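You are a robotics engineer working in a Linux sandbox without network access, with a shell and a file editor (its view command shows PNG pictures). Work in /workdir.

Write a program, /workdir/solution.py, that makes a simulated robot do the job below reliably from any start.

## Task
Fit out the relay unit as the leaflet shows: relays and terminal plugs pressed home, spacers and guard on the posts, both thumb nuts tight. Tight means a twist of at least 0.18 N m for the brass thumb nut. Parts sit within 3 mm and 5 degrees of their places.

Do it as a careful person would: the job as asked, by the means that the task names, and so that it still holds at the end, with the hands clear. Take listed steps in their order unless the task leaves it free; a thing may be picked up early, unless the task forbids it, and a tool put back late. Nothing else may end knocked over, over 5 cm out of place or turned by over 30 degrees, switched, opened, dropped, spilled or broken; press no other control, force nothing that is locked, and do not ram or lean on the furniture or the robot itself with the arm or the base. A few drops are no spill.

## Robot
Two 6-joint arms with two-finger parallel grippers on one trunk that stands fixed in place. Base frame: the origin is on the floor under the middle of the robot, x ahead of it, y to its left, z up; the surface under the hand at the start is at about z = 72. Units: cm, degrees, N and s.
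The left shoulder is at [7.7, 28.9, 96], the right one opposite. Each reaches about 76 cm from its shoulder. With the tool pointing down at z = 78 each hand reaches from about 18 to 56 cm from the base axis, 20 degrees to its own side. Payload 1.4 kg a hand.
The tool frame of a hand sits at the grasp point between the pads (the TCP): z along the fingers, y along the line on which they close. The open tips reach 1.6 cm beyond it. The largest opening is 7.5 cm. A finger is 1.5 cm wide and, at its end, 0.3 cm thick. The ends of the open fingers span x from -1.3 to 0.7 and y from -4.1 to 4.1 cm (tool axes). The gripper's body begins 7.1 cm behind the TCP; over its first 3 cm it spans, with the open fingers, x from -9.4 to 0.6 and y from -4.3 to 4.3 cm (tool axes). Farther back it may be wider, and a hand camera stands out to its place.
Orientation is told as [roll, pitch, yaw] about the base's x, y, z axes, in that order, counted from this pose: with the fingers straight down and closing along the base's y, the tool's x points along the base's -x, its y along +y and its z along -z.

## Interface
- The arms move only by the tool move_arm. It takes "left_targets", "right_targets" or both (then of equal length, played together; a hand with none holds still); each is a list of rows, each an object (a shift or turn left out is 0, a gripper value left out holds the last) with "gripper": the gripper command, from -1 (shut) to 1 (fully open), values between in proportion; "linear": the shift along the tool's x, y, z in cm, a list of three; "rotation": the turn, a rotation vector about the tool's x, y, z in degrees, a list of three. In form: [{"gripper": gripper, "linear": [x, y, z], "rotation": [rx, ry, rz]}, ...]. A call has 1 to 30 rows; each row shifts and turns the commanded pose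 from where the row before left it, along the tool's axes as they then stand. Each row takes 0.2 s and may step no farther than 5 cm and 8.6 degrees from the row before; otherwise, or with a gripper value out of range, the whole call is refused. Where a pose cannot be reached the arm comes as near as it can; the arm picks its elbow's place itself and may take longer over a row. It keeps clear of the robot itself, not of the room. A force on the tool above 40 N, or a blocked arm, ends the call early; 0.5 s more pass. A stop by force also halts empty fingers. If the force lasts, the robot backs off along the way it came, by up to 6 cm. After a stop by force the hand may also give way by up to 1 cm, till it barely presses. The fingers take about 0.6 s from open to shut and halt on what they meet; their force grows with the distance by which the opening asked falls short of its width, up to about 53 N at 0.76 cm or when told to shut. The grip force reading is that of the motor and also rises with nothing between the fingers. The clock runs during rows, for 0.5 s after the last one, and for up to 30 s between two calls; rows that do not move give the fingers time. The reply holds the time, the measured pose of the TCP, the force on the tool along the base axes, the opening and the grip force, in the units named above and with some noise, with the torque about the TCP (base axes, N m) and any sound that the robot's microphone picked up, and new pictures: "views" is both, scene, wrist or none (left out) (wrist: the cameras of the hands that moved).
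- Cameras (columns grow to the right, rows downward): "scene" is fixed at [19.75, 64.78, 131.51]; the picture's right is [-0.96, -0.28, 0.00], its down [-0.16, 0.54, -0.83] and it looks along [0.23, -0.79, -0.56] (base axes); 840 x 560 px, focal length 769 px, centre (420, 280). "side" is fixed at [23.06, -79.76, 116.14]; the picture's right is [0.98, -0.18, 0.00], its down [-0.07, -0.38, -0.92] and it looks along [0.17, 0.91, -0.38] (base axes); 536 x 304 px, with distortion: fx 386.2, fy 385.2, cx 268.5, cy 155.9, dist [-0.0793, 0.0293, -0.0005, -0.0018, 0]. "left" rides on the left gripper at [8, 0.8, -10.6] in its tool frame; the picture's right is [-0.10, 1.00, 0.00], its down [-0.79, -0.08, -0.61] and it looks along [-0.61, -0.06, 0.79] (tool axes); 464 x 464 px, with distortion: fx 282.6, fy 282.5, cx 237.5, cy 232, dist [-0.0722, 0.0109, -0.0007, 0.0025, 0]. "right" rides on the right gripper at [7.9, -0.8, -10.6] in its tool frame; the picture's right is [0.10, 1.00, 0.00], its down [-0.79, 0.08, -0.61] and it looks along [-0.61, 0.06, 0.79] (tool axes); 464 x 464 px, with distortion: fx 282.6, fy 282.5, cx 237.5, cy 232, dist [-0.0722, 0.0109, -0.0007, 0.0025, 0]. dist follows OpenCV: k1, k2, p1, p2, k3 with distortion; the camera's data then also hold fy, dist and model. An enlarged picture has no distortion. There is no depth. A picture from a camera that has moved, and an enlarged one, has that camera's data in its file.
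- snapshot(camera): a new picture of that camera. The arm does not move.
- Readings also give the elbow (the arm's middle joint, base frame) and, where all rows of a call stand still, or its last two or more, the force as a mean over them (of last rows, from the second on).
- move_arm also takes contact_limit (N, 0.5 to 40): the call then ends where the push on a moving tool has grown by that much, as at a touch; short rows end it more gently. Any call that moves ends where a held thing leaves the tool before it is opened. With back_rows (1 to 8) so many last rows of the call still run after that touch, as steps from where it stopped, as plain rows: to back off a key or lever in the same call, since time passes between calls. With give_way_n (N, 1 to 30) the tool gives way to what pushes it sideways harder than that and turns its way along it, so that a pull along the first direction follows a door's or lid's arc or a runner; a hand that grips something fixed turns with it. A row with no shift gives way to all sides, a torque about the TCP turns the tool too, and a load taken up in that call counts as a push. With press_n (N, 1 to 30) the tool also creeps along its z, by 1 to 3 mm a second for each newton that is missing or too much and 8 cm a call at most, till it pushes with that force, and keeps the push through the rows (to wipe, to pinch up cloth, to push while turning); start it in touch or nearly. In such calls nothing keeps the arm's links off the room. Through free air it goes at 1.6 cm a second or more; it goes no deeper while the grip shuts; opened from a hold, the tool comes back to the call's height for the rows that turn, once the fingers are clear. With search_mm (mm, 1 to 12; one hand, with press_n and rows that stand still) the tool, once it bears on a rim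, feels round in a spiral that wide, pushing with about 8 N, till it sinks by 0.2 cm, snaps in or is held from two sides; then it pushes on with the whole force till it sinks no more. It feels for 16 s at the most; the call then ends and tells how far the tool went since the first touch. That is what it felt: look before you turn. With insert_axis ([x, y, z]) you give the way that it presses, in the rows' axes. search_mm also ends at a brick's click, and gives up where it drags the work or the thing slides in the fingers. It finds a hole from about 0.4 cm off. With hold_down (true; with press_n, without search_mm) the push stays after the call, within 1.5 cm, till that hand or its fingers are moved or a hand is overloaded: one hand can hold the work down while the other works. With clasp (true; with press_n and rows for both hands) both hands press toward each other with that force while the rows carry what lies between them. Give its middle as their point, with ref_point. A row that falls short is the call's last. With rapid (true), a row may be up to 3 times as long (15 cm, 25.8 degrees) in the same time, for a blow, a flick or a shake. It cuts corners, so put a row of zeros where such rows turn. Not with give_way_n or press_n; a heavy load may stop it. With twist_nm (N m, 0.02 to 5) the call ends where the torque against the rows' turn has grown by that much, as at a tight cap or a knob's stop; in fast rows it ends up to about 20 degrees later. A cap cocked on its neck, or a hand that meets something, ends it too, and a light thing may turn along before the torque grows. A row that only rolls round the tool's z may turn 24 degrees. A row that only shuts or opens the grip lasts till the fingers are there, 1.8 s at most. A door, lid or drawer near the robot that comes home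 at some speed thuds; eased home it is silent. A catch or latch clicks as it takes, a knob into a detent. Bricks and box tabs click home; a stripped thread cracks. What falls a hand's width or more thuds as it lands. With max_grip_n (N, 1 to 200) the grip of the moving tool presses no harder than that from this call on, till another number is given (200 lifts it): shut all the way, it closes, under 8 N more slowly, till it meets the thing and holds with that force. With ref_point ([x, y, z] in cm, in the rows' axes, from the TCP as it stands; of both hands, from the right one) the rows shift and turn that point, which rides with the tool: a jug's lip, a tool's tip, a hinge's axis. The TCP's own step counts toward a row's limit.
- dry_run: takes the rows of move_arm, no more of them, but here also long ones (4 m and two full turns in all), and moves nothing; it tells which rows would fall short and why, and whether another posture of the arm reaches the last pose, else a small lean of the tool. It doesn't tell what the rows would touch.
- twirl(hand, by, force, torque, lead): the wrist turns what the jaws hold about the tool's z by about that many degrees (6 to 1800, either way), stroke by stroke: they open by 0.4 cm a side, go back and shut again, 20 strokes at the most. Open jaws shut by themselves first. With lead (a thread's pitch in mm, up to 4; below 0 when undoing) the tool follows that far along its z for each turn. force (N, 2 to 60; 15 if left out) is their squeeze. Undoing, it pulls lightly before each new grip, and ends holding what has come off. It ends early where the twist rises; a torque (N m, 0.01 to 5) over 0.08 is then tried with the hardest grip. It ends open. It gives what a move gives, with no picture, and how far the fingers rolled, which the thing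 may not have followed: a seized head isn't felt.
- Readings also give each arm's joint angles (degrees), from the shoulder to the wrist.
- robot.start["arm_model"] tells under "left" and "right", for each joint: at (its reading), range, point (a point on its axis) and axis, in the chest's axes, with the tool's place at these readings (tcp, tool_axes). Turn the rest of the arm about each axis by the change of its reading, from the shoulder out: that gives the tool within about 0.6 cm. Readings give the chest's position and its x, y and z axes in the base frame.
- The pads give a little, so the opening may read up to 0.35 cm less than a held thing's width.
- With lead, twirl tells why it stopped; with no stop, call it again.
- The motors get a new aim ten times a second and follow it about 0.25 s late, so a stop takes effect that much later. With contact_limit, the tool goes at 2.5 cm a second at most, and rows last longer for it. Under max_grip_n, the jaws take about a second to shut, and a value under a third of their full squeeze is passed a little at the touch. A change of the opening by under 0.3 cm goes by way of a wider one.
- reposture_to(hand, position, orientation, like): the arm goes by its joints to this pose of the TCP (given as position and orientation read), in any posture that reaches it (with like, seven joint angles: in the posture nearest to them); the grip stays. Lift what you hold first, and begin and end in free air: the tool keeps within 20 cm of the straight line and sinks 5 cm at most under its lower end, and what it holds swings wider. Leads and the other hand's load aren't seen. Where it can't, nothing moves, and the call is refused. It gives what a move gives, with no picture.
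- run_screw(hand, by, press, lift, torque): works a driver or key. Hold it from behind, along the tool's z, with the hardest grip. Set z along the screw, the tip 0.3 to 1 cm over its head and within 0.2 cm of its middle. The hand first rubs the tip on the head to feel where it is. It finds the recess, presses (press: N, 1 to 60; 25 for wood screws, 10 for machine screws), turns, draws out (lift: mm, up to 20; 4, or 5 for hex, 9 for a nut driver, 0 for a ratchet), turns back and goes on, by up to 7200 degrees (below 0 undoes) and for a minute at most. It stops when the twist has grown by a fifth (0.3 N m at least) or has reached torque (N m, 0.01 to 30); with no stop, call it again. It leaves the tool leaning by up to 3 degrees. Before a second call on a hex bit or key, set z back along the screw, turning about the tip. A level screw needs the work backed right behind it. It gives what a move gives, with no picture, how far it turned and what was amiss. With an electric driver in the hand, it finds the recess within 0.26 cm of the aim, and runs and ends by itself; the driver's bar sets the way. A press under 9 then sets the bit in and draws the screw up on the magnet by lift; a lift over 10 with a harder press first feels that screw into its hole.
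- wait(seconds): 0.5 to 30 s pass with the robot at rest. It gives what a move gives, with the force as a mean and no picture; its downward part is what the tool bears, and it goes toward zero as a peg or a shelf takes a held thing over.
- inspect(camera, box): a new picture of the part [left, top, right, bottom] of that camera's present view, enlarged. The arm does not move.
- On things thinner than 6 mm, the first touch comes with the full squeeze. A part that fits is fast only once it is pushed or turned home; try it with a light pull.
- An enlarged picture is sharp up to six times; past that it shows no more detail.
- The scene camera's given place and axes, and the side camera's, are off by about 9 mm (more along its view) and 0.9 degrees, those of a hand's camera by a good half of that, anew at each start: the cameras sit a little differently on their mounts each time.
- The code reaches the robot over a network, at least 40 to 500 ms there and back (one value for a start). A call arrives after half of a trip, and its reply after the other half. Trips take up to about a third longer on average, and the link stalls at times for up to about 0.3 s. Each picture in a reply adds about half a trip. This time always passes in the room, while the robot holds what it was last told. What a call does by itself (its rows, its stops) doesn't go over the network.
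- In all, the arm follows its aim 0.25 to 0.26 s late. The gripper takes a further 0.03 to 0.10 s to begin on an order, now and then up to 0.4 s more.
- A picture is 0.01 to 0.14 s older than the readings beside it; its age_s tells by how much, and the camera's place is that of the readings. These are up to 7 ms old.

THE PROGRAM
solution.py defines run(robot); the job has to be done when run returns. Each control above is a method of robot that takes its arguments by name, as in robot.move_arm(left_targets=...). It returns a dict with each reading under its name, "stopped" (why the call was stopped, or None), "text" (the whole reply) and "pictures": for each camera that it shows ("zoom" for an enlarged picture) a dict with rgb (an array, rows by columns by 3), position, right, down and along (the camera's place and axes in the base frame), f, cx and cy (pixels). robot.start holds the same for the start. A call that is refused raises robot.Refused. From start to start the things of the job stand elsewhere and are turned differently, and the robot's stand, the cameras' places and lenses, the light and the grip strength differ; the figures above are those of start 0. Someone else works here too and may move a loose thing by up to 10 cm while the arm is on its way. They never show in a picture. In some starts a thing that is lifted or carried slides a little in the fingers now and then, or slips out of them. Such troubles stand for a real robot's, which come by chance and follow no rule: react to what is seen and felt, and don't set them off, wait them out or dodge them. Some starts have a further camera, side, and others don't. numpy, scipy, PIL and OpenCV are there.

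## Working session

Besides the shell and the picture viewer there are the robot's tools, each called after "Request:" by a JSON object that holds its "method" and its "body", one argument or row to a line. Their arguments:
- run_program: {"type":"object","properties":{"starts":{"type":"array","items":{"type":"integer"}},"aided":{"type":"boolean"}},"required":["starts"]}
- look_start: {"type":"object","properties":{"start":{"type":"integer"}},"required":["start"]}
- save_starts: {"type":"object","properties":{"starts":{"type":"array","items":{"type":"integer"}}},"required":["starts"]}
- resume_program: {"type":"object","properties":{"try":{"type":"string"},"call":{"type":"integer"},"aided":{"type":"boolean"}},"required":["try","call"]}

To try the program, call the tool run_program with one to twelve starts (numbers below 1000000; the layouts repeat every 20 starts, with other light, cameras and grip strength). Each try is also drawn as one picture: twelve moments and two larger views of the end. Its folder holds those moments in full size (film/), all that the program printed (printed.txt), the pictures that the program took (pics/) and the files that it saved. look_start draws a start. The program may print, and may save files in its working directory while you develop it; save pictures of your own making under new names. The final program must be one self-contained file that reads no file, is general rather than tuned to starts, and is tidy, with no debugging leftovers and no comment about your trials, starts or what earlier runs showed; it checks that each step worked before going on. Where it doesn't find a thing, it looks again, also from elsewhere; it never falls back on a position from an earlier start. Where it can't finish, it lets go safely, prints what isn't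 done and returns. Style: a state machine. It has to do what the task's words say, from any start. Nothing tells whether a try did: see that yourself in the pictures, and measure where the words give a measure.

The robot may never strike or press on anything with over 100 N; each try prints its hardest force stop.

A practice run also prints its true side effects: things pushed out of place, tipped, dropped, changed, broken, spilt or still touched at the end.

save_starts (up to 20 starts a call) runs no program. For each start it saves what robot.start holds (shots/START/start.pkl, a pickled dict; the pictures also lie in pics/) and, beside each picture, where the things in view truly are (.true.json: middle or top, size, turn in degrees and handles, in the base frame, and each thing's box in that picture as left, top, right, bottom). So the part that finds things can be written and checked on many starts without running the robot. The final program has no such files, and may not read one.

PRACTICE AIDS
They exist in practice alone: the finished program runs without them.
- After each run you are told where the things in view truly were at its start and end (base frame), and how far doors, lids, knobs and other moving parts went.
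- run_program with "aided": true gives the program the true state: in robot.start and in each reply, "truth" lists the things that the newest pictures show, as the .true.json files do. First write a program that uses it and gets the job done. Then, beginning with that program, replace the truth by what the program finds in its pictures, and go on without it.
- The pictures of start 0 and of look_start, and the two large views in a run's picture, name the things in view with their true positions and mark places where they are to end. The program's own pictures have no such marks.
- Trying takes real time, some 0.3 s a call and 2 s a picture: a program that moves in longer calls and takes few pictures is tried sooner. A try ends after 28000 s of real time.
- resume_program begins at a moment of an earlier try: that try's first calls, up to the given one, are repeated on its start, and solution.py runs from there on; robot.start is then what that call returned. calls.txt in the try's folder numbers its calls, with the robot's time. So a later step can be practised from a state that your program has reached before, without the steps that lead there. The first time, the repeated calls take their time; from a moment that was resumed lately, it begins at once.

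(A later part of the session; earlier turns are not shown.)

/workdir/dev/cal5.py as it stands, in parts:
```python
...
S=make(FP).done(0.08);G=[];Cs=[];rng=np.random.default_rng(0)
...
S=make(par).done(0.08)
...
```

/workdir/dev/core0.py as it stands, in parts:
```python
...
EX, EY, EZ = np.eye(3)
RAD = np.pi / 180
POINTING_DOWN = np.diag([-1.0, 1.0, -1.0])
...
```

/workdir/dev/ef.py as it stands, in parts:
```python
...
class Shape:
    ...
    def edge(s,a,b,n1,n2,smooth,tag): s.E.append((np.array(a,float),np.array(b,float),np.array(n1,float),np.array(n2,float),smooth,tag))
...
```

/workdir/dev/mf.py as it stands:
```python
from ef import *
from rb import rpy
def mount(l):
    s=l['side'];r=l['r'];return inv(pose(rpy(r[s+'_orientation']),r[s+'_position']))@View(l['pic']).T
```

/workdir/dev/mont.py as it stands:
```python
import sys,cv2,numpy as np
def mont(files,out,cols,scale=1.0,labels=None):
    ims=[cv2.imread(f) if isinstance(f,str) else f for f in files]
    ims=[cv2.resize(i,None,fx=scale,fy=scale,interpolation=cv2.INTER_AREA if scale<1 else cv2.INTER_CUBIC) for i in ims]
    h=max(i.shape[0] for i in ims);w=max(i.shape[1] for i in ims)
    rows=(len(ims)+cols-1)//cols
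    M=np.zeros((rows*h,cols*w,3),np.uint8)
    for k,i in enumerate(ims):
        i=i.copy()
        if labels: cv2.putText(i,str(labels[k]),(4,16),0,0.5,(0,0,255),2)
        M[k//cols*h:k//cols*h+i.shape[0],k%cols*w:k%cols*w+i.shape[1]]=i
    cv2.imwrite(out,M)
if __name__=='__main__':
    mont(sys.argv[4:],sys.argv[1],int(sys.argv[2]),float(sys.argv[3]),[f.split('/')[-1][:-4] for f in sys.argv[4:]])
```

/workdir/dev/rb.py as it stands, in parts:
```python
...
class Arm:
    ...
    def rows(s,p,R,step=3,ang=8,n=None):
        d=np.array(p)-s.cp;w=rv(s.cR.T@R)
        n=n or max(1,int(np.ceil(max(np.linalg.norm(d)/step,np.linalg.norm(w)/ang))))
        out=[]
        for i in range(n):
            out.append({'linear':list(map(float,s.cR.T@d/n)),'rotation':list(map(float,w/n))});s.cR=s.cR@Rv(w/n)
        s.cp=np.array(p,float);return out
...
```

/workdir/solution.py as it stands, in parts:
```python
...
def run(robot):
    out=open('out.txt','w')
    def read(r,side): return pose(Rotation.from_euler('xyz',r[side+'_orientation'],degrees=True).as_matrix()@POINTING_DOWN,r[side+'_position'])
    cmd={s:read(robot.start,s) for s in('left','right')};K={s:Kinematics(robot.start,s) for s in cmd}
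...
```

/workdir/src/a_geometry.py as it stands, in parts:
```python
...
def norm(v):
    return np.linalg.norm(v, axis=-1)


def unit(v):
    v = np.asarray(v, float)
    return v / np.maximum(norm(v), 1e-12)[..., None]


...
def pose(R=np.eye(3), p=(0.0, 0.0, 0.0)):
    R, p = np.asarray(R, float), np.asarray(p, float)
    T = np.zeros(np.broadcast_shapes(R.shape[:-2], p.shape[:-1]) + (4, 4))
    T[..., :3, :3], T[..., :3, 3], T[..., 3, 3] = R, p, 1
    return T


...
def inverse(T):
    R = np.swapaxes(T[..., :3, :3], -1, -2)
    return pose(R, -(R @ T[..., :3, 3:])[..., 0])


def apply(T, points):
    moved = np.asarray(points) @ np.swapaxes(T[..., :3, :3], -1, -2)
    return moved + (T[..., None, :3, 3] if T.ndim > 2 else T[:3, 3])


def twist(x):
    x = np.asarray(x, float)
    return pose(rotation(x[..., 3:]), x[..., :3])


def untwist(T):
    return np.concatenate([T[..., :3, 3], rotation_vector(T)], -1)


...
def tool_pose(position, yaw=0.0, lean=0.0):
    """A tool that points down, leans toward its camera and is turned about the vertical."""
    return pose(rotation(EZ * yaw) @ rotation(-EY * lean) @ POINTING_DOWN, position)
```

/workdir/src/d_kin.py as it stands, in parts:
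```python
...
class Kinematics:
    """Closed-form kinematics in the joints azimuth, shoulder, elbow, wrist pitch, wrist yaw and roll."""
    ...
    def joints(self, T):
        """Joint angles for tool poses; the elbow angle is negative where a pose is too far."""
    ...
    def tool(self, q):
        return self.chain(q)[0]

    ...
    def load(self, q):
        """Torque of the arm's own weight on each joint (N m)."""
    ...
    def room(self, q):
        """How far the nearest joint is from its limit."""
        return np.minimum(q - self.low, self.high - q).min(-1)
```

View /workdir/view/a.png

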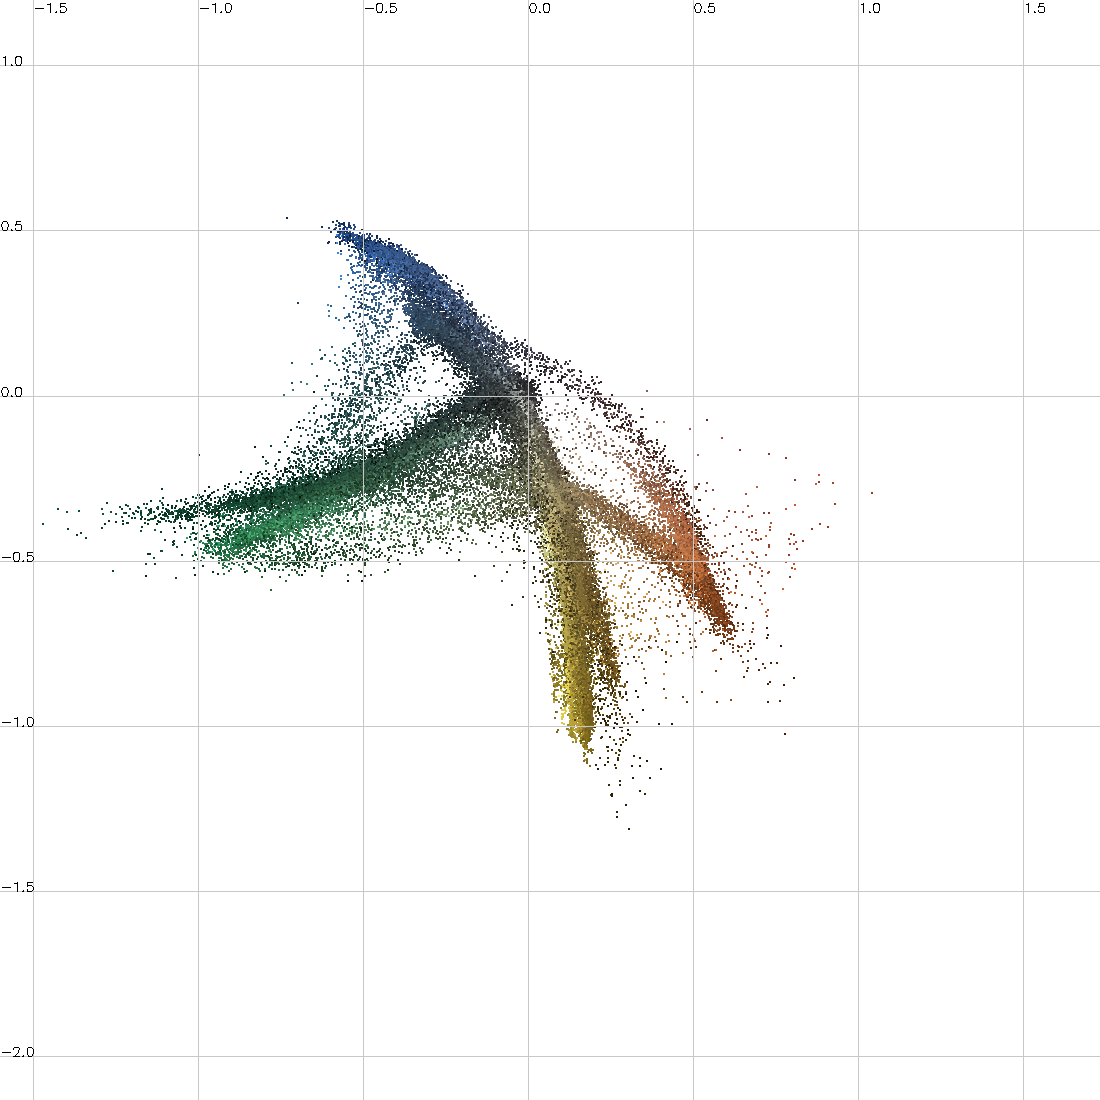

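```bash
cd /workdir/src && cat > b_models.py <<'EOF'


# -------------------------------------------------------------------- shapes

def rectangle(x0, x1, y0, y1, z):
    return np.array([(x0, y0, z), (x1, y0, z), (x1, y1, z), (x0, y1, z)], float)


def circle(x, y, z, radius, corners=16):
    a = np.arange(corners) * 2 * np.pi / corners
    return np.c_[x + radius * np.cos(a), y + radius * np.sin(a), np.full(corners, z)]


def rounded(half_x, half_y, radius, z):
    a = (np.arange(4)[:, None] * 90 + np.linspace(0, 90, 4)).ravel() * RAD
    corners = np.repeat([(1, 1), (-1, 1), (-1, -1), (1, -1)], 4, axis=0) * (half_x - radius, half_y - radius)
    return np.c_[corners + radius * np.c_[np.cos(a), np.sin(a)], np.full(16, z)]


def face_planes(points):
    planes = ConvexHull(points).equations
    return planes[np.unique(planes.round(4), axis=0, return_index=True)[1]]


def scatter(polygon, count):
    """Evenly spread points on a convex polygon."""
    a, b = polygon[1:-1] - polygon[0], polygon[2:] - polygon[0]
    share = np.r_[0, np.cumsum(norm(np.cross(a, b)) + 1e-12)]
    place = np.interp((np.arange(count) + 0.5) / max(count, 1) * share[-1], share, np.arange(len(share)))
    k, far, side = place.astype(int), np.sqrt(place % 1)[:, None], (np.arange(count)[:, None] * 0.618034 + 0.5) % 1
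    return polygon[0] + far * (a[k] * side + b[k] * (1 - side))


def area_vector(polygon):
    return np.cross(polygon, np.roll(polygon, -1, 0)).sum(0) / 2


class Shape:
    """A rigid thing as a camera sees it: edges, coloured spots on its surface, and convex solids."""

    def __init__(self, grain=0.2):
        self.grain = grain
        self.solids, self.lines, self.spots = [], [], []

    def face(self, polygon, normal, colour, weight=1.0, grain=None):
        area = norm(area_vector(polygon))
        if colour and area > 0.01:
            count = max(1, round(area / (grain or self.grain) ** 2))
            self.spots += [(p, normal, colour, weight * area / count) for p in scatter(polygon, count)]

    def loft(self, rings, colour, top=None, smooth=False, blended=(), unseen=(), grain=None):
        """A convex solid through rings of corners. Smooth sides and blended rings show only as an outline."""
        rings = np.array(rings, float)
        count, centre = rings.shape[1], rings.mean((0, 1))

        def outward(polygon, tint):
            normal = unit(area_vector(polygon))
            normal *= np.sign(normal @ (polygon.mean(0) - centre))
            self.face(polygon, normal, tint, grain=grain)
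            return normal

        sides = [[outward(np.array([a[i - 1], a[i], b[i], b[i - 1]]), colour) for i in range(count)]
                 for a, b in zip(rings, rings[1:])]
        normals = [[outward(rings[0], top or colour)] * count] + sides + [[outward(rings[-1], top or colour)] * count]
        for k, ring in enumerate(rings):
            for i in range(count):
                if k not in unseen:
                    self.lines.append((ring[i - 1], ring[i], normals[k][i], normals[k + 1][i], k in blended))
                if k < len(sides):
                    self.lines.append((ring[i], rings[k + 1][i], sides[k][i], sides[k][(i + 1) % count], smooth))
        self.solids.append((rings.reshape(-1, 3), face_planes(rings.reshape(-1, 3))))

    def block(self, x0, x1, y0, y1, z0, z1, colour, **options):
        self.loft([rectangle(x0, x1, y0, y1, z) for z in (z0, z1)], colour, **options)

    def rod(self, x, y, z0, z1, radius, colour, corners=24, **options):
        self.loft([circle(x, y, z, radius, corners) for z in (z0, z1)], colour, smooth=True, **options)

    def mark(self, polygon, normal, colour, weight=2.0):
        """A flat patch of another colour."""
        polygon = np.array(polygon, float)
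        inward = np.cross(area_vector(polygon), np.roll(polygon, -1, 0) - polygon)
        if self.spots:
            offsets = np.array([spot[0] for spot in self.spots])[:, None] - polygon
            covered = ((offsets * inward).sum(-1) > 0).all(1) & (abs(offsets[:, 0] @ normal) < 0.1)
            self.spots = [spot for spot, gone in zip(self.spots, covered) if not gone]
        self.face(polygon, normal, colour, weight, self.grain * 0.7)
        self.lines += [(polygon[i - 1], polygon[i], normal, normal, False) for i in range(len(polygon))]

    def finish(self):
        a, b, left, right, blended = map(np.array, zip(*self.lines))
        counts = np.maximum(1, np.round(norm(b - a) / (0.6 * self.grain))).astype(int)
        k = np.repeat(np.arange(len(a)), counts)
        along = np.concatenate([(np.arange(c) + 0.5) / c for c in counts])[:, None]
        self.edge, self.tangent = a[k] + (b - a)[k] * along, unit(b - a)[k]
        self.edge_normals, self.blended = np.stack([left[k], right[k]]), blended[k]
        self.edge_weight = np.minimum(1, (norm(b - a) / counts)[k] / (0.6 * self.grain))
        self.corners = np.concatenate([corners for corners, _ in self.solids] or [self.edge])
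        self.bounds = np.array([self.corners.min(0), self.corners.max(0)])
        self.centre, self.radius = self.bounds.mean(0), norm(np.ptp(self.bounds, axis=0)) / 2
        if self.spots:
            spot, normal, colour, area = map(np.array, zip(*self.spots))
            bare = np.flatnonzero(~self.hides(spot + 0.03 * normal, spot + 0.04 * normal))
            bare = np.random.default_rng(0).permutation(bare)
            self.spot, self.spot_normal, self.spot_area = spot[bare], normal[bare], area[bare]
            self.colours, self.spot_colour = np.unique(colour[bare], return_inverse=True)
        return self

    def hides(self, points, eye):
        """Which points have a solid between them and the eye."""
        hidden = np.zeros(len(points), bool)
        for _, planes in self.solids:
            a = points @ planes[:, :3].T + planes[:, 3] + 0.012
            b = eye @ planes[:, :3].T + planes[:, 3] + 0.012
            t = a / np.where(a == b, 1e-12, a - b)
            enter = np.where(a > 0, np.where(b <= 0, t, 2), 0).max(1)
            hidden |= enter < np.where((a <= 0) & (b > 0), t, 1).min(1)
        return hidden


# ----------------------------------------------------------- the job's things
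# The work frame has its origin in the middle of the circuit board's top, x away from the robot and z up.
# A part's frame has its origin in the middle of the face it is seated on, and the work frame's axes once fitted.

TABLE_Z, BOARD_Z = -1.96, -1.06
BOARD = (-17.15, 6.7, -25.0, 19.8)
SOCKET_X, SOCKET_YS, SOCKET_Z = 1.8, (-3.7, 0.0, 3.7), 1.0
RELAY_PINS = ((-0.8, 0.65), (-0.8, -0.65), (0.8, 0.35), (0.8, -0.35))
HEADER_X, HEADER_PITCH, HEADER_Z = -2.9, 0.88, 0.77
HEADERS = {'orange': (5.0, 2), 'green': (0.5, 3), 'blue': (-4.6, 4)}
POST_X, POST_YS, POST_Z = 1.8, (-6.8, 6.8), 6.6
SPACER_HEIGHT, GUARD_THICKNESS, NUT_HEIGHT = 4.9, 0.3, 1.3
LEAFLET_WIDTH, LEAFLET_TOP = 42.0, np.array([13.6, 0.0, 29.0])


def header_offsets(ways):
    return (np.arange(ways) - (ways - 1) / 2) * HEADER_PITCH


def unit_shape():
    s = Shape(0.4)
    s.block(-5.3, 5.3, -8.5, 8.5, BOARD_Z, -0.56, None)
    s.block(-4.8, 4.8, -8.0, 8.0, -0.16, 0.0, None, top='circuit', unseen=(0,), grain=0.6)
    for y in SOCKET_YS:
        s.block(SOCKET_X - 1.4, SOCKET_X + 1.4, y - 1.1, y + 1.1, 0.0, SOCKET_Z, 'dark')
    for colour, (y, ways) in HEADERS.items():
        half = ways * HEADER_PITCH / 2 + 0.37
        s.mark(rectangle(HEADER_X - 0.97, HEADER_X + 0.97, y - half, y + half, 0.0), EZ, colour)
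        for offset in header_offsets(ways):
            s.rod(HEADER_X, y + offset, 0.1, HEADER_Z, 0.13, None, 12, unseen=(0, 1))
    for y in POST_YS:
        s.rod(POST_X, y, 0.0, POST_Z - 1.1, 0.3, None, unseen=(0, 1))
        for x in (-4.1, 4.1):
            s.mark(circle(x, 7.3 * np.sign(y), 0.07, 0.355), EZ, None)
    return s.finish()


def board_shape():
    s = Shape(0.8)
    s.block(*BOARD, TABLE_Z, BOARD_Z, None, top='wood', grain=2.0)
    return s.finish()


def relay_shape():
    s, height, radius = Shape(), 3.42, 0.12
    s.block(-1.35, 1.35, -1.05, 1.05, 0.0, 0.36, 'dark')
    rings = [rounded(1.35 - radius * (1 - c), 1.05 - radius * (1 - c), radius * max(c, 0.05), height - radius * (1 - up))
             for c, up in ((1, 0), (0.866, 0.5), (0.5, 0.866), (0, 1))]
    s.loft([rounded(1.35, 1.05, radius, 0.36)] + rings, 'yellow', smooth=True, blended=(1, 2, 3, 4), unseen=(0,))
    s.mark(rectangle(-0.6, 1.22, -0.86, 0.86, height), EZ, 'pale', 1.0)
    s.mark(rectangle(-1.22, -0.73, -0.39, 0.39, height + 0.06), EZ, 'red', 4.0)
    for x, y in RELAY_PINS:
        s.loft([circle(x, y, z, r, 12) for z, r in ((0, 0.13), (-0.6, 0.13), (-0.7, 0.05))], None,
               smooth=True, blended=(1, 2), unseen=(0,))
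    return s.finish()


def plug_shape(colour):
    s, ways = Shape(0.17), HEADERS[colour][1]
    half = ways * HEADER_PITCH / 2 + 0.15
    s.block(-0.75, 0.75, -half, half, 0.0, 2.0, colour)
    for y in header_offsets(ways):
        s.mark(circle(0, y, 2.035, 0.266), EZ, 'grey', 3.0)
        s.mark([(-0.75, y + side, z) for side, z in ((-0.25, 0.6), (0.25, 0.6), (0.25, 1.08), (-0.25, 1.08))],
               -EX, 'black', 3.0)
    return s.finish()


def ring_shape(radius, height, corners, side, top):
    s = Shape(0.17)
    s.rod(0, 0, 0, height, radius, side, corners, top=top)
    for z, normal in ((0, -EZ), (height, EZ)):
        s.mark(circle(0, 0, z, 0.335), normal, None)
    return s.finish()


def guard_shape():
    s = Shape(0.4)
    s.block(-1.9, 1.9, -8.0, 8.0, 0.0, GUARD_THICKNESS, None, top='metal')
    for y in POST_YS:
        s.mark(circle(0, y, GUARD_THICKNESS, 0.38, 24), EZ, None)
    return s.finish()


def finger_shape(opening):
    """Both fingers in the tool frame, with the edges that the hand's camera sees against the background."""
    outline = np.array([(0.58, 2.154, -4.5), (0.561, 0.762, -1.1), (0.58, 0.274, 1.6), (0.58, 0, 1.6),
                        (-0.555, 0.009, 1.6), (-2.0, 0.022, 0), (-3.87, 0.153, -2)])
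    tip = np.r_[outline[1:6], [(0.58, 0, -1.1), (-0.555, 0.274, 1.6), (-2.0, 0.5, 0), (-3.0, 0, -1.1), (-3.0, 0.76, -1.1)]]
    root = np.r_[tip[tip[:, 2] == -1.1], rectangle(-6.5, 0.58, 0, 2.154, -4.5)]
    s = Shape(0.25)
    for side in (-1, 1):
        line, *solids = ((points + EY * opening / 2) * (1, side, 1) for points in (outline, tip, root))
        s.lines += [(a, b, EX, EX, False) for a, b in zip(line, line[1:])]
        s.solids += [(corners, face_planes(corners)) for corners in solids]
    body = np.r_[rectangle(-9.4, 0.7, -6.2, 6.2, -4.5), rectangle(-9.4, 0.7, -6.2, 6.2, -10)]
    s.solids.append((body, face_planes(body)))
    return s.finish()
EOF
cat > c_vision.py <<'EOF'


# -------------------------------------------------------------------- vision

def above(x, level, width):
    return np.clip((x - level) / width, -1, 1)


def below(x, level, width):
    return np.clip((level - x) / width, -1, 1)


def all_of(*tests):
    return np.minimum.reduce(tests)


# Each colour is a test, from -1 to 1, on log(red / green), log(blue / green) and the log brightness,
# all relative to the gripper's grey.
COLOURS = {
    'yellow': lambda r, b, v: all_of(below(b, -0.55, 0.12), below(r + 0.1 * b, 0.22, 0.06), above(r, -0.15, 0.1)),
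    'brass': lambda r, b, v: all_of(below(b, -0.48, 0.08), below(r + 0.3 * b, 0.14, 0.06), above(r, -0.1, 0.1)),
    'tarnish': lambda r, b, v: np.maximum(COLOURS['brass'](r, b, v), np.minimum(below(v, 0.3, 0.3), below(b, 0, 0.1)) * 0.5),
    'orange': lambda r, b, v: all_of(above(r + 0.2 * b, 0.25, 0.07), below(b, -0.1, 0.1)),
    'red': lambda r, b, v: all_of(above(r, 0.35, 0.15), above(b + 0.5 * r, -0.1, 0.1)),
    'green': lambda r, b, v: all_of(below(r, -0.3, 0.12), below(b - 0.36 * r, -0.04, 0.06)),
    'circuit': lambda r, b, v: all_of(below(r, -0.14, 0.08), below(b, 0.0, 0.06)),
    'blue': lambda r, b, v: all_of(above(b + 0.2 * r, 0.215, 0.035), below(r, -0.1, 0.1)),
    'wood': lambda r, b, v: all_of(below(b, -0.14, 0.08), above(b, -0.55, 0.1), above(r, -0.03, 0.06), below(r, 0.3, 0.06)),
    'table': lambda r, b, v: all_of(above(b, 0.1, 0.05), below(r, -0.14, 0.06), below(b + 0.2 * r, 0.215, 0.035)),
    'pale': lambda r, b, v: all_of(below(np.hypot(r, b), 0.16, 0.06), above(v, 0.25, 0.2)),
    'metal': lambda r, b, v: all_of(below(np.hypot(r + 0.03, b - 0.04), 0.19, 0.06), above(v, 0.1, 0.2)),
    'grey': lambda r, b, v: below(np.hypot(r, b), 0.27, 0.1),
    'dark': lambda r, b, v: all_of(below(v, 0.3, 0.25), below(np.hypot(r, b), 0.35, 0.15)),
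    'black': lambda r, b, v: all_of(below(v, 0.0, 0.3), below(np.hypot(r, b), 0.35, 0.12)),
}


def log_colour(rgb):
    return np.log(rgb.astype(np.float32) + 12)


class View:
    """An undistorted picture with its camera's pose and a depth map of what is known to be in the way."""

    COARSE = 4

    def __init__(self, picture, T, grey):
        self.rgb, self.T, self.grey = picture['rgb'], T, grey
        self.f, self.c = picture['f'], np.array([picture['cx'], picture['cy']]) - 0.5
        self.size = np.array(self.rgb.shape[1::-1])
        self.cover = np.zeros(self.size[::-1] // self.COARSE + 1, np.float32)
        self.masks = {}

    def project(self, points):
        """Pixels for points in the camera's frame."""
        return points[..., :2] * (self.f / np.maximum(points[..., 2:], 0.1)) + self.c

    def pixels(self, points):
        return self.project(apply(inverse(self.T), points))

    def rays(self, pixels):
        flat = (np.asarray(pixels, float) - self.c) / self.f
        return np.concatenate([flat, np.ones(flat.shape[:-1] + (1,))], -1)

    def at_height(self, pixels, z):
        rays = self.rays(pixels) @ self.T[:3, :3].T
        return self.T[:3, 3] + rays * ((z - self.T[2, 3]) / np.minimum(rays[..., 2], -1e-3))[..., None]

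    def obstruct(self, shape, T):
        """Notes that a shape hides what lies behind it."""
        M = inverse(self.T) @ T
        for corners, planes in shape.solids:
            X = apply(M, corners)
            if X[:, 2].max() < 1:
                continue
            cells = self.project(X) / self.COARSE
            (u0, v0), (u1, v1) = np.clip([cells.min(0) - 2, cells.max(0) + 2], 0, self.cover.shape[::-1]).astype(int)
            if u1 > u0 and v1 > v0:
                rays = self.rays((np.stack(np.meshgrid(np.arange(u0, u1), np.arange(v0, v1)), -1) + 0.5) * self.COARSE)
                normals = planes[:, :3] @ M[:3, :3].T
                slope = rays @ normals.T
                depth = (normals @ M[:3, 3] - planes[:, 3] + 0.06) / np.where(slope == 0, 1e-9, slope)
                enter, leave = np.where(slope < 0, depth, 0.1).max(-1), np.where(slope >= 0, depth, 1e3).min(-1)
                patch = self.cover[v0:v1, u0:u1]
                patch[:] = np.maximum(patch, np.where(enter < leave, 1 / enter, 0))

    def shows(self, points, border=4):
        """Pixels of points in the camera's frame, and which of them are in the picture and not covered."""
        u = self.project(points)
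        inside = np.clip(u, border, self.size - 1 - border)
        cell = (inside * (1 / self.COARSE)).astype(int)
        free = self.cover[cell[..., 1], cell[..., 0]] * (points[..., 2] - 0.25) < 1
        return inside, free & (inside[..., 0] == u[..., 0]) & (inside[..., 1] == u[..., 1]) & (points[..., 2] > 1)

    def mask(self, colour):
        """A colour's test for every other pixel."""
        if colour not in self.masks:
            small = cv2.resize(self.rgb, None, fx=0.5, fy=0.5, interpolation=cv2.INTER_AREA)
            red, green, blue = np.moveaxis(log_colour(small) - self.grey, -1, 0)
            test = COLOURS[colour](red - green, blue - green, np.maximum(np.maximum(red, green), blue))
            self.masks[colour] = cv2.GaussianBlur(test.astype(np.float32), (0, 0), 0.6).astype(np.float16)
        return self.masks[colour]

    def edges_near(self, u, across, reach):
        """The offset and the strength of the likeliest edge along short lines through the pixels u."""
        steps = np.arange(-reach - 2, reach + 2.01, 0.5)
        grid = u[:, None] + steps[:, None] * across[:, None]
        along = (across[:, ::-1] * (-1.2, 1.2))[:, None]
        tone = np.sqrt(self.rgb.astype(np.float32) + 8) * 16
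        profile = sum(cv2.remap(tone, (grid + k * along).astype(np.float32), None, cv2.INTER_LINEAR,
                                borderMode=cv2.BORDER_REPLICATE) for k in (-1, 0, 1))
        slope = norm(profile[:, 4:] + profile[:, 3:-1] - profile[:, 1:-3] - profile[:, :-4]) / 9
        before, here, after, steps = slope[:, :-2], slope[:, 1:-1], slope[:, 2:], steps[3:-3]
        merit = np.minimum(here, 14 + 0.15 * here) * np.exp(-(steps / reach) ** 2) * ((here >= before) & (here > after))
        best = np.arange(len(u)), merit.argmax(1)
        a, b, c = before[best], here[best], after[best]
        offset = steps[best[1]] + 0.5 * np.clip(0.5 * (a - c) / np.minimum(a - 2 * b + c, -1e-6), -1, 1)
        return offset, np.clip((b - 2.5) / 10, 0, 1) * (merit[best] > 0)


def spread(T, pivot, axes, shifts, turns):
    """Own-frame twists of a pose: one for each shift along and turn about the given axes through the pivot."""
    axes = T[:3, :3].T @ axes
    lever = np.cross(apply(inverse(T), pivot), axes.T).T * RAD
    return np.block([[axes, lever], [np.zeros((3, 3)), axes]]) * np.r_[shifts, turns]


def colour_match(shape, views, poses, count=None):
    """For each pose, how much of the pictures its colours explain, and how much of them it covers."""
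    spots, normals = shape.spot[:count], shape.spot_normal[:count]
    area = shape.spot_area[:count] * len(shape.spot) / len(spots)
    explained = covered = 0
    for view in views:
        M = inverse(view.T) @ poses
        X, eye = apply(M, spots), inverse(M)[..., :3, 3]
        u, seen = view.shows(X, 1)
        facing = np.maximum(eye @ normals.T - (spots * normals).sum(1), 0)
        size = area * facing * seen / np.maximum(X[..., 2], 1) ** 3
        u = (u * 0.5).astype(int)
        masks = np.stack([view.mask(colour) for colour in shape.colours])
        explained = explained + (size * masks[shape.spot_colour[:count], u[..., 1], u[..., 0]]).sum(-1)
        covered = covered + size.sum(-1)
    return explained, covered


def anneal(shape, views, starts, twists, rounds=6, tries=60, count=250, step=1.0):
    """Moves each start by random mixes of its twists to where the colours match best."""
    random = np.random.default_rng(1)
    starts, twists = np.asarray(starts), np.asarray(twists)
    mean = np.zeros((len(starts), 1, 6))
    scale = np.tile(np.eye(6) * step, (len(starts), 1, 1))
    worth = 0.004 * colour_match(shape, views, starts, count)[1].mean()
    for _ in range(rounds):
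        z = mean + random.normal(size=(len(starts), tries, 6)) @ scale
        z[:, :1] = mean
        poses = starts[:, None] @ twist(z @ np.swapaxes(twists, 1, 2))
        merit = np.array([colour_match(shape, views, row, count)[0] for row in poses]) - worth * (z * z).sum(-1)
        order = np.argsort(-merit, axis=1)
        elite = np.take_along_axis(z, order[:, :max(6, tries // 7), None], 1) - mean
        variance = np.swapaxes(elite, 1, 2) @ elite / elite.shape[1]
        mean = mean + elite.mean(1, keepdims=True)
        scale = np.swapaxes(np.linalg.cholesky(0.6 * variance + 0.25 * np.swapaxes(scale, 1, 2) @ scale), 1, 2)
    best = np.arange(len(starts)), order[:, 0]
    return poses[best], merit[best]


class Fit:
    """A pose that lays a shape's edges on those in the pictures, near a prior pose with the given twists."""

    def __init__(self, shape, views, start, prior, twists, reaches=(7, 4, 3, 2.5)):
        self.T, self.support, self.seen, self.information = start, 0.0, 0, np.zeros((6, 6))
        whiten = np.linalg.inv(twists)
        for reach in reaches:
            pairs = [pair for pair in (self.pair(shape, view, reach) for view in views) if pair]
            if not pairs:
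                break
            points, normals, offsets, strength, share = map(np.concatenate, zip(*pairs))
            for k in range(4):
                miss = (apply(self.T, points) * normals).sum(1) - offsets
                own = normals @ self.T[:3, :3]
                J = np.c_[own, np.cross(points, own) * RAD]
                weight = share * strength / (1 + (miss * (3 + k) / reach) ** 2) ** 2
                weight *= 4 / max(1, share.sum() / 40)
                self.information = J.T @ (J * weight[:, None])
                pull = J.T @ (weight * miss) + whiten.T @ whiten @ untwist(inverse(prior) @ self.T)
                self.T = self.T @ twist(-np.linalg.solve(self.information + whiten.T @ whiten, pull))
            self.seen = share.sum()
            self.support = (share * strength * (abs(miss) < 1.2)).sum() / self.seen
        self.surprise = norm(whiten @ untwist(inverse(prior) @ self.T))
        self.explained, self.covered = colour_match(shape, views, self.T) if shape.spots else (0.0, 0.0)
        self.match = self.explained / max(self.covered, 1e-9)

    def pair(self, shape, view, reach):
        """Edge points, each with the plane through the camera on which it was seen, scaled to pixels."""
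        M = inverse(view.T) @ self.T
        eye = inverse(M)[:3, 3]
        a, b = (shape.edge_normals * unit(eye - shape.edge)).sum(-1)
        sharp = (np.maximum(a, b) > 0.12) & ((np.minimum(a, b) > 0.06) | (np.minimum(a, b) < 0))
        X = apply(M, shape.edge)
        u, seen = view.shows(X)
        k = np.flatnonzero(seen & np.where(shape.blended, a * b < 0, sharp))
        k = k[~shape.hides(shape.edge[k], eye)]
        if len(k) < 6:
            return None
        along = unit(view.project(X[k] + 0.01 * shape.tangent[k] @ M[:3, :3].T) - u[k])
        across = along[:, ::-1] * (-1, 1)
        offset, strength = view.edges_near(u[k], across, reach)
        line = np.c_[across * view.f, -((u[k] - view.c) * across).sum(1) - offset]
        normals = line / X[k, 2:] @ view.T[:3, :3].T
        return shape.edge[k], normals, normals @ view.T[:3, 3], strength, shape.edge_weight[k]


def refit(shape, views, prior, twists, rounds=6, tries=80):
    """The best fit near a prior pose: by edges alone, or after a search by colour."""
    starts = [prior, anneal(shape, views, [prior], [twists], rounds, tries, 400)[0][0]]
    fits = [Fit(shape, views, start, prior, twists) for start in starts]
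    scale = max(max(fit.covered for fit in fits), 1e-9)
    return max(fits, key=lambda fit: fit.support + fit.explained / scale - 0.004 * fit.surprise ** 2)
EOF
cd /workdir; cat > dev/build.py <<'EOF'
import glob,sys,os
os.chdir('/workdir')
src=''.join(open(f).read() for f in sorted(glob.glob('src/*.py')))
open('dev/core.py','w').write(src)
if len(sys.argv)>1:
    open('solution.py','w').write(src+''.join('\n\n'+open(f).read() for f in sys.argv[1:] if f!='final'))
EOF
cat > dev/dv.py <<'EOF'
from core import *
import pickle,time,json,glob
np.set_printoptions(precision=2,suppress=True,linewidth=220,formatter={'float':lambda x:f'{x:.2f}'})
def draw(shape,view,T,im=None,col=(0,0,255),k=1):
    if im is None: im=cv2.resize(view.rgb[:,:,::-1],None,fx=k,fy=k,interpolation=cv2.INTER_CUBIC)
    f=Fit.__new__(Fit);f.T=T;p=f.pair(shape,view,2)
    if p:
        for u in (view.pixels(apply(T,p[0]))+0.5)*k: cv2.rectangle(im,(int(u[0]),int(u[1])),(int(u[0])+1,int(u[1])+1),col,-1)
    return im
def sheet(ims,cols,size,out='/workdir/view/a.png',labels=None):
    ims=[cv2.resize(i,(size,int(size*i.shape[0]/i.shape[1])),interpolation=cv2.INTER_AREA) for i in ims]
    for i,l in zip(ims,labels or []):
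        for n,t in enumerate(str(l).split('\n')): cv2.putText(i,t,(2,12+13*n),0,0.42,(0,0,0),3);cv2.putText(i,t,(2,12+13*n),0,0.42,(255,255,255),1)
    h=max(i.shape[0] for i in ims);ims=[np.pad(i,((0,h-i.shape[0]),(0,0),(0,0))) for i in ims]
    while len(ims)%cols: ims.append(ims[0]*0)
    cv2.imwrite(out,np.vstack([np.hstack(ims[i:i+cols]) for i in range(0,len(ims),cols)]))
def camera_pose(p): return pose(Rotation.from_matrix(np.array([p['right'],p['down'],p['along']]).T).as_matrix(),p['position'])
def read_pose(r,side): return pose(Rotation.from_euler('xyz',r[side+'_orientation'],degrees=True).as_matrix()@POINTING_DOWN,r[side+'_position'])
EOF
python3 dev/build.py; cd dev; cat > t6.py <<'EOF'
from dv import *
t=time.time();S=dict(unit=unit_shape(),board=board_shape(),relay=relay_shape(),blue=plug_shape('blue'),spacer=ring_shape(.7,4.9,24,'pale','pale'),nut=ring_shape(1.3,1.3,12,'tarnish','brass'),guard=guard_shape(),f=finger_shape(7.5));print(time.time()-t)
for k,s in S.items(): print(k,len(s.edge),len(getattr(s,'spot',[])),len(s.solids))
t=time.time();finger_shape(3);print(time.time()-t)
for f in('004_start19','005_start10','005_start7'):
  log=[l for l in pickle.load(open(f'../runs/{f}/log.pkl','rb')) if l['kind']=='pic' and l['cam']=='right' and not l['box']]
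  print(np.array([np.median(log_colour(l['pic']['rgb'][400:460,150:310]).reshape(-1,3),0) for l in log[:24:2]]).T)
EOF
python3 t6.py; sed -n 1,40p cal5.py
```

```text
0.09051299095153809
unit 2610 1301 16
board 580 534 1
relay 1406 1175 6
blue 432 1198 1
spacer 1280 826 1
nut 356 686 1
guard 384 756 1
f 168 0 5
0.0007102489471435547
[[4.09 4.14 3.91 4.03 4.06 4.01 4.03 3.91 3.91 3.95 3.89 3.91]
 [4.13 4.17 3.93 4.04 4.11 4.04 4.06 3.95 3.93 3.97 3.91 3.93]
 [4.11 4.16 3.91 4.01 4.11 4.03 4.04 3.93 3.91 3.97 3.89 3.89]]
[[4.17 4.16 4.25 3.97 3.99 4.19 3.89 4.29 4.26 3.93]
 [4.26 4.23 4.33 4.06 4.06 4.27 3.97 4.38 4.34 4.01]
 [4.34 4.32 4.39 4.13 4.13 4.34 4.04 4.45 4.43 4.08]]
[[4.08 4.08 4.25 4.03 4.04 4.25 4.11 3.99 4.11 4.03 4.38 3.99]
 [4.14 4.14 4.30 4.08 4.11 4.32 4.17 4.04 4.17 4.09 4.44 4.04]
 [4.19 4.19 4.34 4.09 4.16 4.36 4.22 4.04 4.22 4.13 4.51 4.08]]
from mf import *
from mont import mont
FP=dict(xf=0.58,zt=1.6,t0=0.24,zk=-1.3,tk=0.77,xk=0.58,t2=2.3,x2=0.58,xb=-0.75,zb=1.6,xc=-1.9,yc=0.1,xd=-3.6,yd=0.2,y0=0.0,yb=0.0)
def make(p):
    g=type('g',(),p);S=Shape();n=unit([0.6,0,-0.8])
    for w in(7.5,4.9,2.295):
        for sg in(-1,1):
            L=np.array([(g.x2,g.t2,-4.5),(g.xk,g.tk,g.zk),(g.xf,g.t0,g.zt),(g.xf,g.y0,g.zt),(g.xb,g.yb,g.zb),(g.xc,g.yc,0),(g.xd,g.yd,-2)])
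            L[:,1]=(L[:,1]+w/2)*sg
            for a,b in zip(L,L[1:]):S.edge(a,b,n,n,False,str(round(w)))
    return S
S=make(FP).done(0.08);G=[];Cs=[];rng=np.random.default_rng(0)
for s in(7,10):
    log=pickle.load(open(f'../runs/005_start{s}/log.pkl','rb'));pics=[l for l in log if l['kind']=='pic' and l['what']=='finger']
    for o in(0,8):
        vs=[]
        for k,w in((1,'8'),(3,'5'),(5,'2')):
            v=View(pics[o+k]['pic']);v.only=w;v.im=np.minimum(v.im,175);vs.append(v)
        C=mount(pics[o+3]);best=(0,0)
        for n in range(30):
            M,q,rms,D=fit(S,vs,inv(C)@twist(rng.normal(0,1,6)*[.3,.3,.3,0,0,0]),(20,12,8,5,3),prior=[1,1,1,.1,.1,.1])
            if q>best[1]:best=(M,q)
        print(best[1],untwist(C@best[0]));G.append([vs,best[0],None]);Cs.append(C)
par=bundle(make,FP,['t0','zk','tk','t2','xb','xc','yc','xd','yd','yb','xk'],G,6,4,0.08)
S=make(par).done(0.08)
for g,C in zip(G,Cs):print(untwist(C@g[1]))
# many mounts, open fingers
E=[]
for s in range(20):
    d=pickle.load(open(f'../shots/{s}/start.pkl','rb'))
    for side in('left','right'):
        v=View(d['pictures'][side]);v.only='8';v.im=np.minimum(v.im,175);C=mount(dict(side=side,r=d,pic=d['pictures'][side]));best=(0,0)
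        for n in range(20):
            M,q,rms,D=fit(S,[v],inv(C)@twist(rng.normal(0,1,6)*[.3,.3,.3,0,0,0]),(10,6,4,3),prior=[1,1,1,.5,.5,.5])
            if q>best[1]:best=(M,q)
        if best[1]>0.6:E.append(untwist(C@best[0]))
        if s<2: print(side,C[:3].round(4).tolist())
print(len(E),np.mean(E,0),np.std(E,0))
mont([draw(S,G[1][0][k],G[1][1],2)[150:750] for k in(0,1)],'../view/a.png',2)
```

```bash
cd /workdir; cat > solution.py <<'EOF'
import sys; sys.path.insert(0,'/workdir/dev')
from dv import *
def run(robot):
    cmd={s:read_pose(robot.start,s) for s in('left','right')};K={s:Kinematics(robot.start,s) for s in cmd}
    def go(side,G,g=1):
        k=K[side];q=k.joints(G);print(q,k.room(q));q0=k.joints(cmd[side]);n=max(1,int(np.ceil(np.abs(q-q0).max()/3.2)));rows=[]
        for T in k.tool(q0+np.outer(np.arange(1,n+1)/n,q-q0)):
            x=untwist(inverse(cmd[side])@T);rows.append(dict(gripper=g,linear=x[:3].round(5).tolist(),rotation=x[3:].round(5).tolist()));cmd[side]=T
        rows+=[{}]*3
        for i in range(0,len(rows),30): r=robot.move_arm(**{side+'_targets':rows[i:i+30]})
        return read_pose(r,side)
    go('left',tool_pose((22,48,98),-30,0))
    sc=robot.start['pictures']['scene'];C=camera_pose(sc);p=np.array([38,-8,90.]);out=[]
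    d=unit(C[:3,3]-(p+[0,4,6]));z=unit(np.cross(d,np.cross(-EZ,d)));side=np.cross(d,z)
    for R,g in((np.c_[side,d,z],1),(np.c_[d,-side,z],1),(np.c_[d,-side,z],-0.6),(np.c_[-d,side,z],-0.6)):
        T=go('right',pose(R,p),g);v=View(sc,C,0);u=v.pixels(apply(T,(0,0,-8)))
        box=[int(max(0,u[0]-195)),int(max(0,u[1]-130))];box+=[box[0]+390,box[1]+260]
        out.append((T,robot.inspect(camera='scene',box=box)['pictures']['zoom']))
    pickle.dump(out,open('log.pkl','wb'))
EOF
cat > dev/t7.py <<'EOF'
from dv import *
ims=[]
for n,(T,p) in enumerate(pickle.load(open('../runs/008_start19/log.pkl','rb'))):
    v=View(p,camera_pose(p),0);a,z=np.meshgrid(np.arange(-14,14,0.04),np.arange(-20,4,0.04))
    P=np.stack([a,0*a,z],-1) if n==0 else np.stack([0*a,a,z],-1)
    u=v.pixels(apply(T,P.reshape(-1,3))).reshape(a.shape+(2,)).astype(np.float32)
    im=cv2.remap(((p['rgb']/255.)**0.6*255).astype(np.uint8)[:,:,::-1].copy(),u,None,cv2.INTER_LINEAR)
    for k in range(-14,15,2): x=int((k+14)/.04);im[::4,x-1]=(0,0,255);cv2.putText(im,str(k),(x,12),0,.4,(0,0,255))
    for k in range(-20,5,2): y=int((k+20)/.04);im[y-1,::4]=(0,0,255);cv2.putText(im,str(k),(0,y),0,.4,(0,0,255))
    ims.append(im)
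sheet(ims,2,700)
EOF
```

```text
(no output)
```

Request:
{"method": "run_program", "body": {
  "starts": [19]
}}

```text
start 19: the program ran to its end; ended at 34 s after 12 calls; force stops 0; side effects: none; picture: runs/008_start19/film.png
truly, at the start (base frame, cm): white spacer middle [36.2, 15.4, 75.3], turned -13.0 degrees; white spacer middle [51.4, 10.2, 74.4], turned 104.0 degrees; relay guard middle [32.3, -13.9, 74.6], turned -91.0 degrees; yellow relay middle [30.6, 22.7, 73.3], turned -6.0 degrees; yellow relay middle [33.9, 10.2, 75.0], turned 63.0 degrees; yellow relay middle [50.0, 21.5, 74.1], turned -9.0 degrees; orange terminal plug middle [43.7, 13.5, 73.9], turned -153.0 degrees; green terminal plug middle [45.8, -26.2, 73.6], turned -102.0 degrees; blue terminal plug middle [34.1, -2.2, 73.9], turned 14.0 degrees; brass thumb nut middle [39.9, -25.1, 73.5], turned 137.0 degrees; brass thumb nut middle [43.4, -18.7, 73.5], turned -5.0 degrees; relay unit middle [43.7, -0.3, 76.7], turned -90.0 degrees; relay unit leaflet middle [60.8, 0.3, 86.5], turned -90.0 degrees
truly, at the end (base frame, cm): white spacer middle [36.2, 15.4, 75.3], turned -13.0 degrees; white spacer middle [51.4, 10.2, 74.4], turned 104.0 degrees; relay guard middle [32.3, -13.9, 74.6], turned -91.0 degrees; yellow relay middle [30.6, 22.7, 73.3], turned -6.0 degrees; yellow relay middle [33.9, 10.2, 75.0], turned 63.0 degrees; yellow relay middle [50.0, 21.5, 74.1], turned -9.0 degrees; orange terminal plug middle [43.7, 13.5, 73.9], turned -153.0 degrees; green terminal plug middle [45.8, -26.2, 73.6], turned -102.0 degrees; blue terminal plug middle [34.1, -2.2, 73.9], turned 14.0 degrees; brass thumb nut middle [39.9, -25.1, 73.5], turned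 137.0 degrees; brass thumb nut middle [43.4, -18.7, 73.5], turned -5.0 degrees; relay unit middle [43.7, -0.3, 76.7], turned -90.0 degrees; relay unit leaflet middle [60.8, 0.3, 86.5], turned -90.0 degrees
[38.58 94.11 94.78 -0.67 0.00 68.58] 12.43042081017429
[20.06 68.85 90.52 -38.52 26.78 33.89] 50.28769556142781
[18.11 77.66 108.00 -46.22 27.33 121.79] -3.7911158917413843
[18.11 77.66 108.00 -46.22 27.33 121.79] -3.7911158917413843
[28.87 74.53 93.06 -39.33 23.93 -46.87] 51.10384804174049
```

```bash
cd /workdir/dev; python3 t7.py
```

```text
(no output)
```

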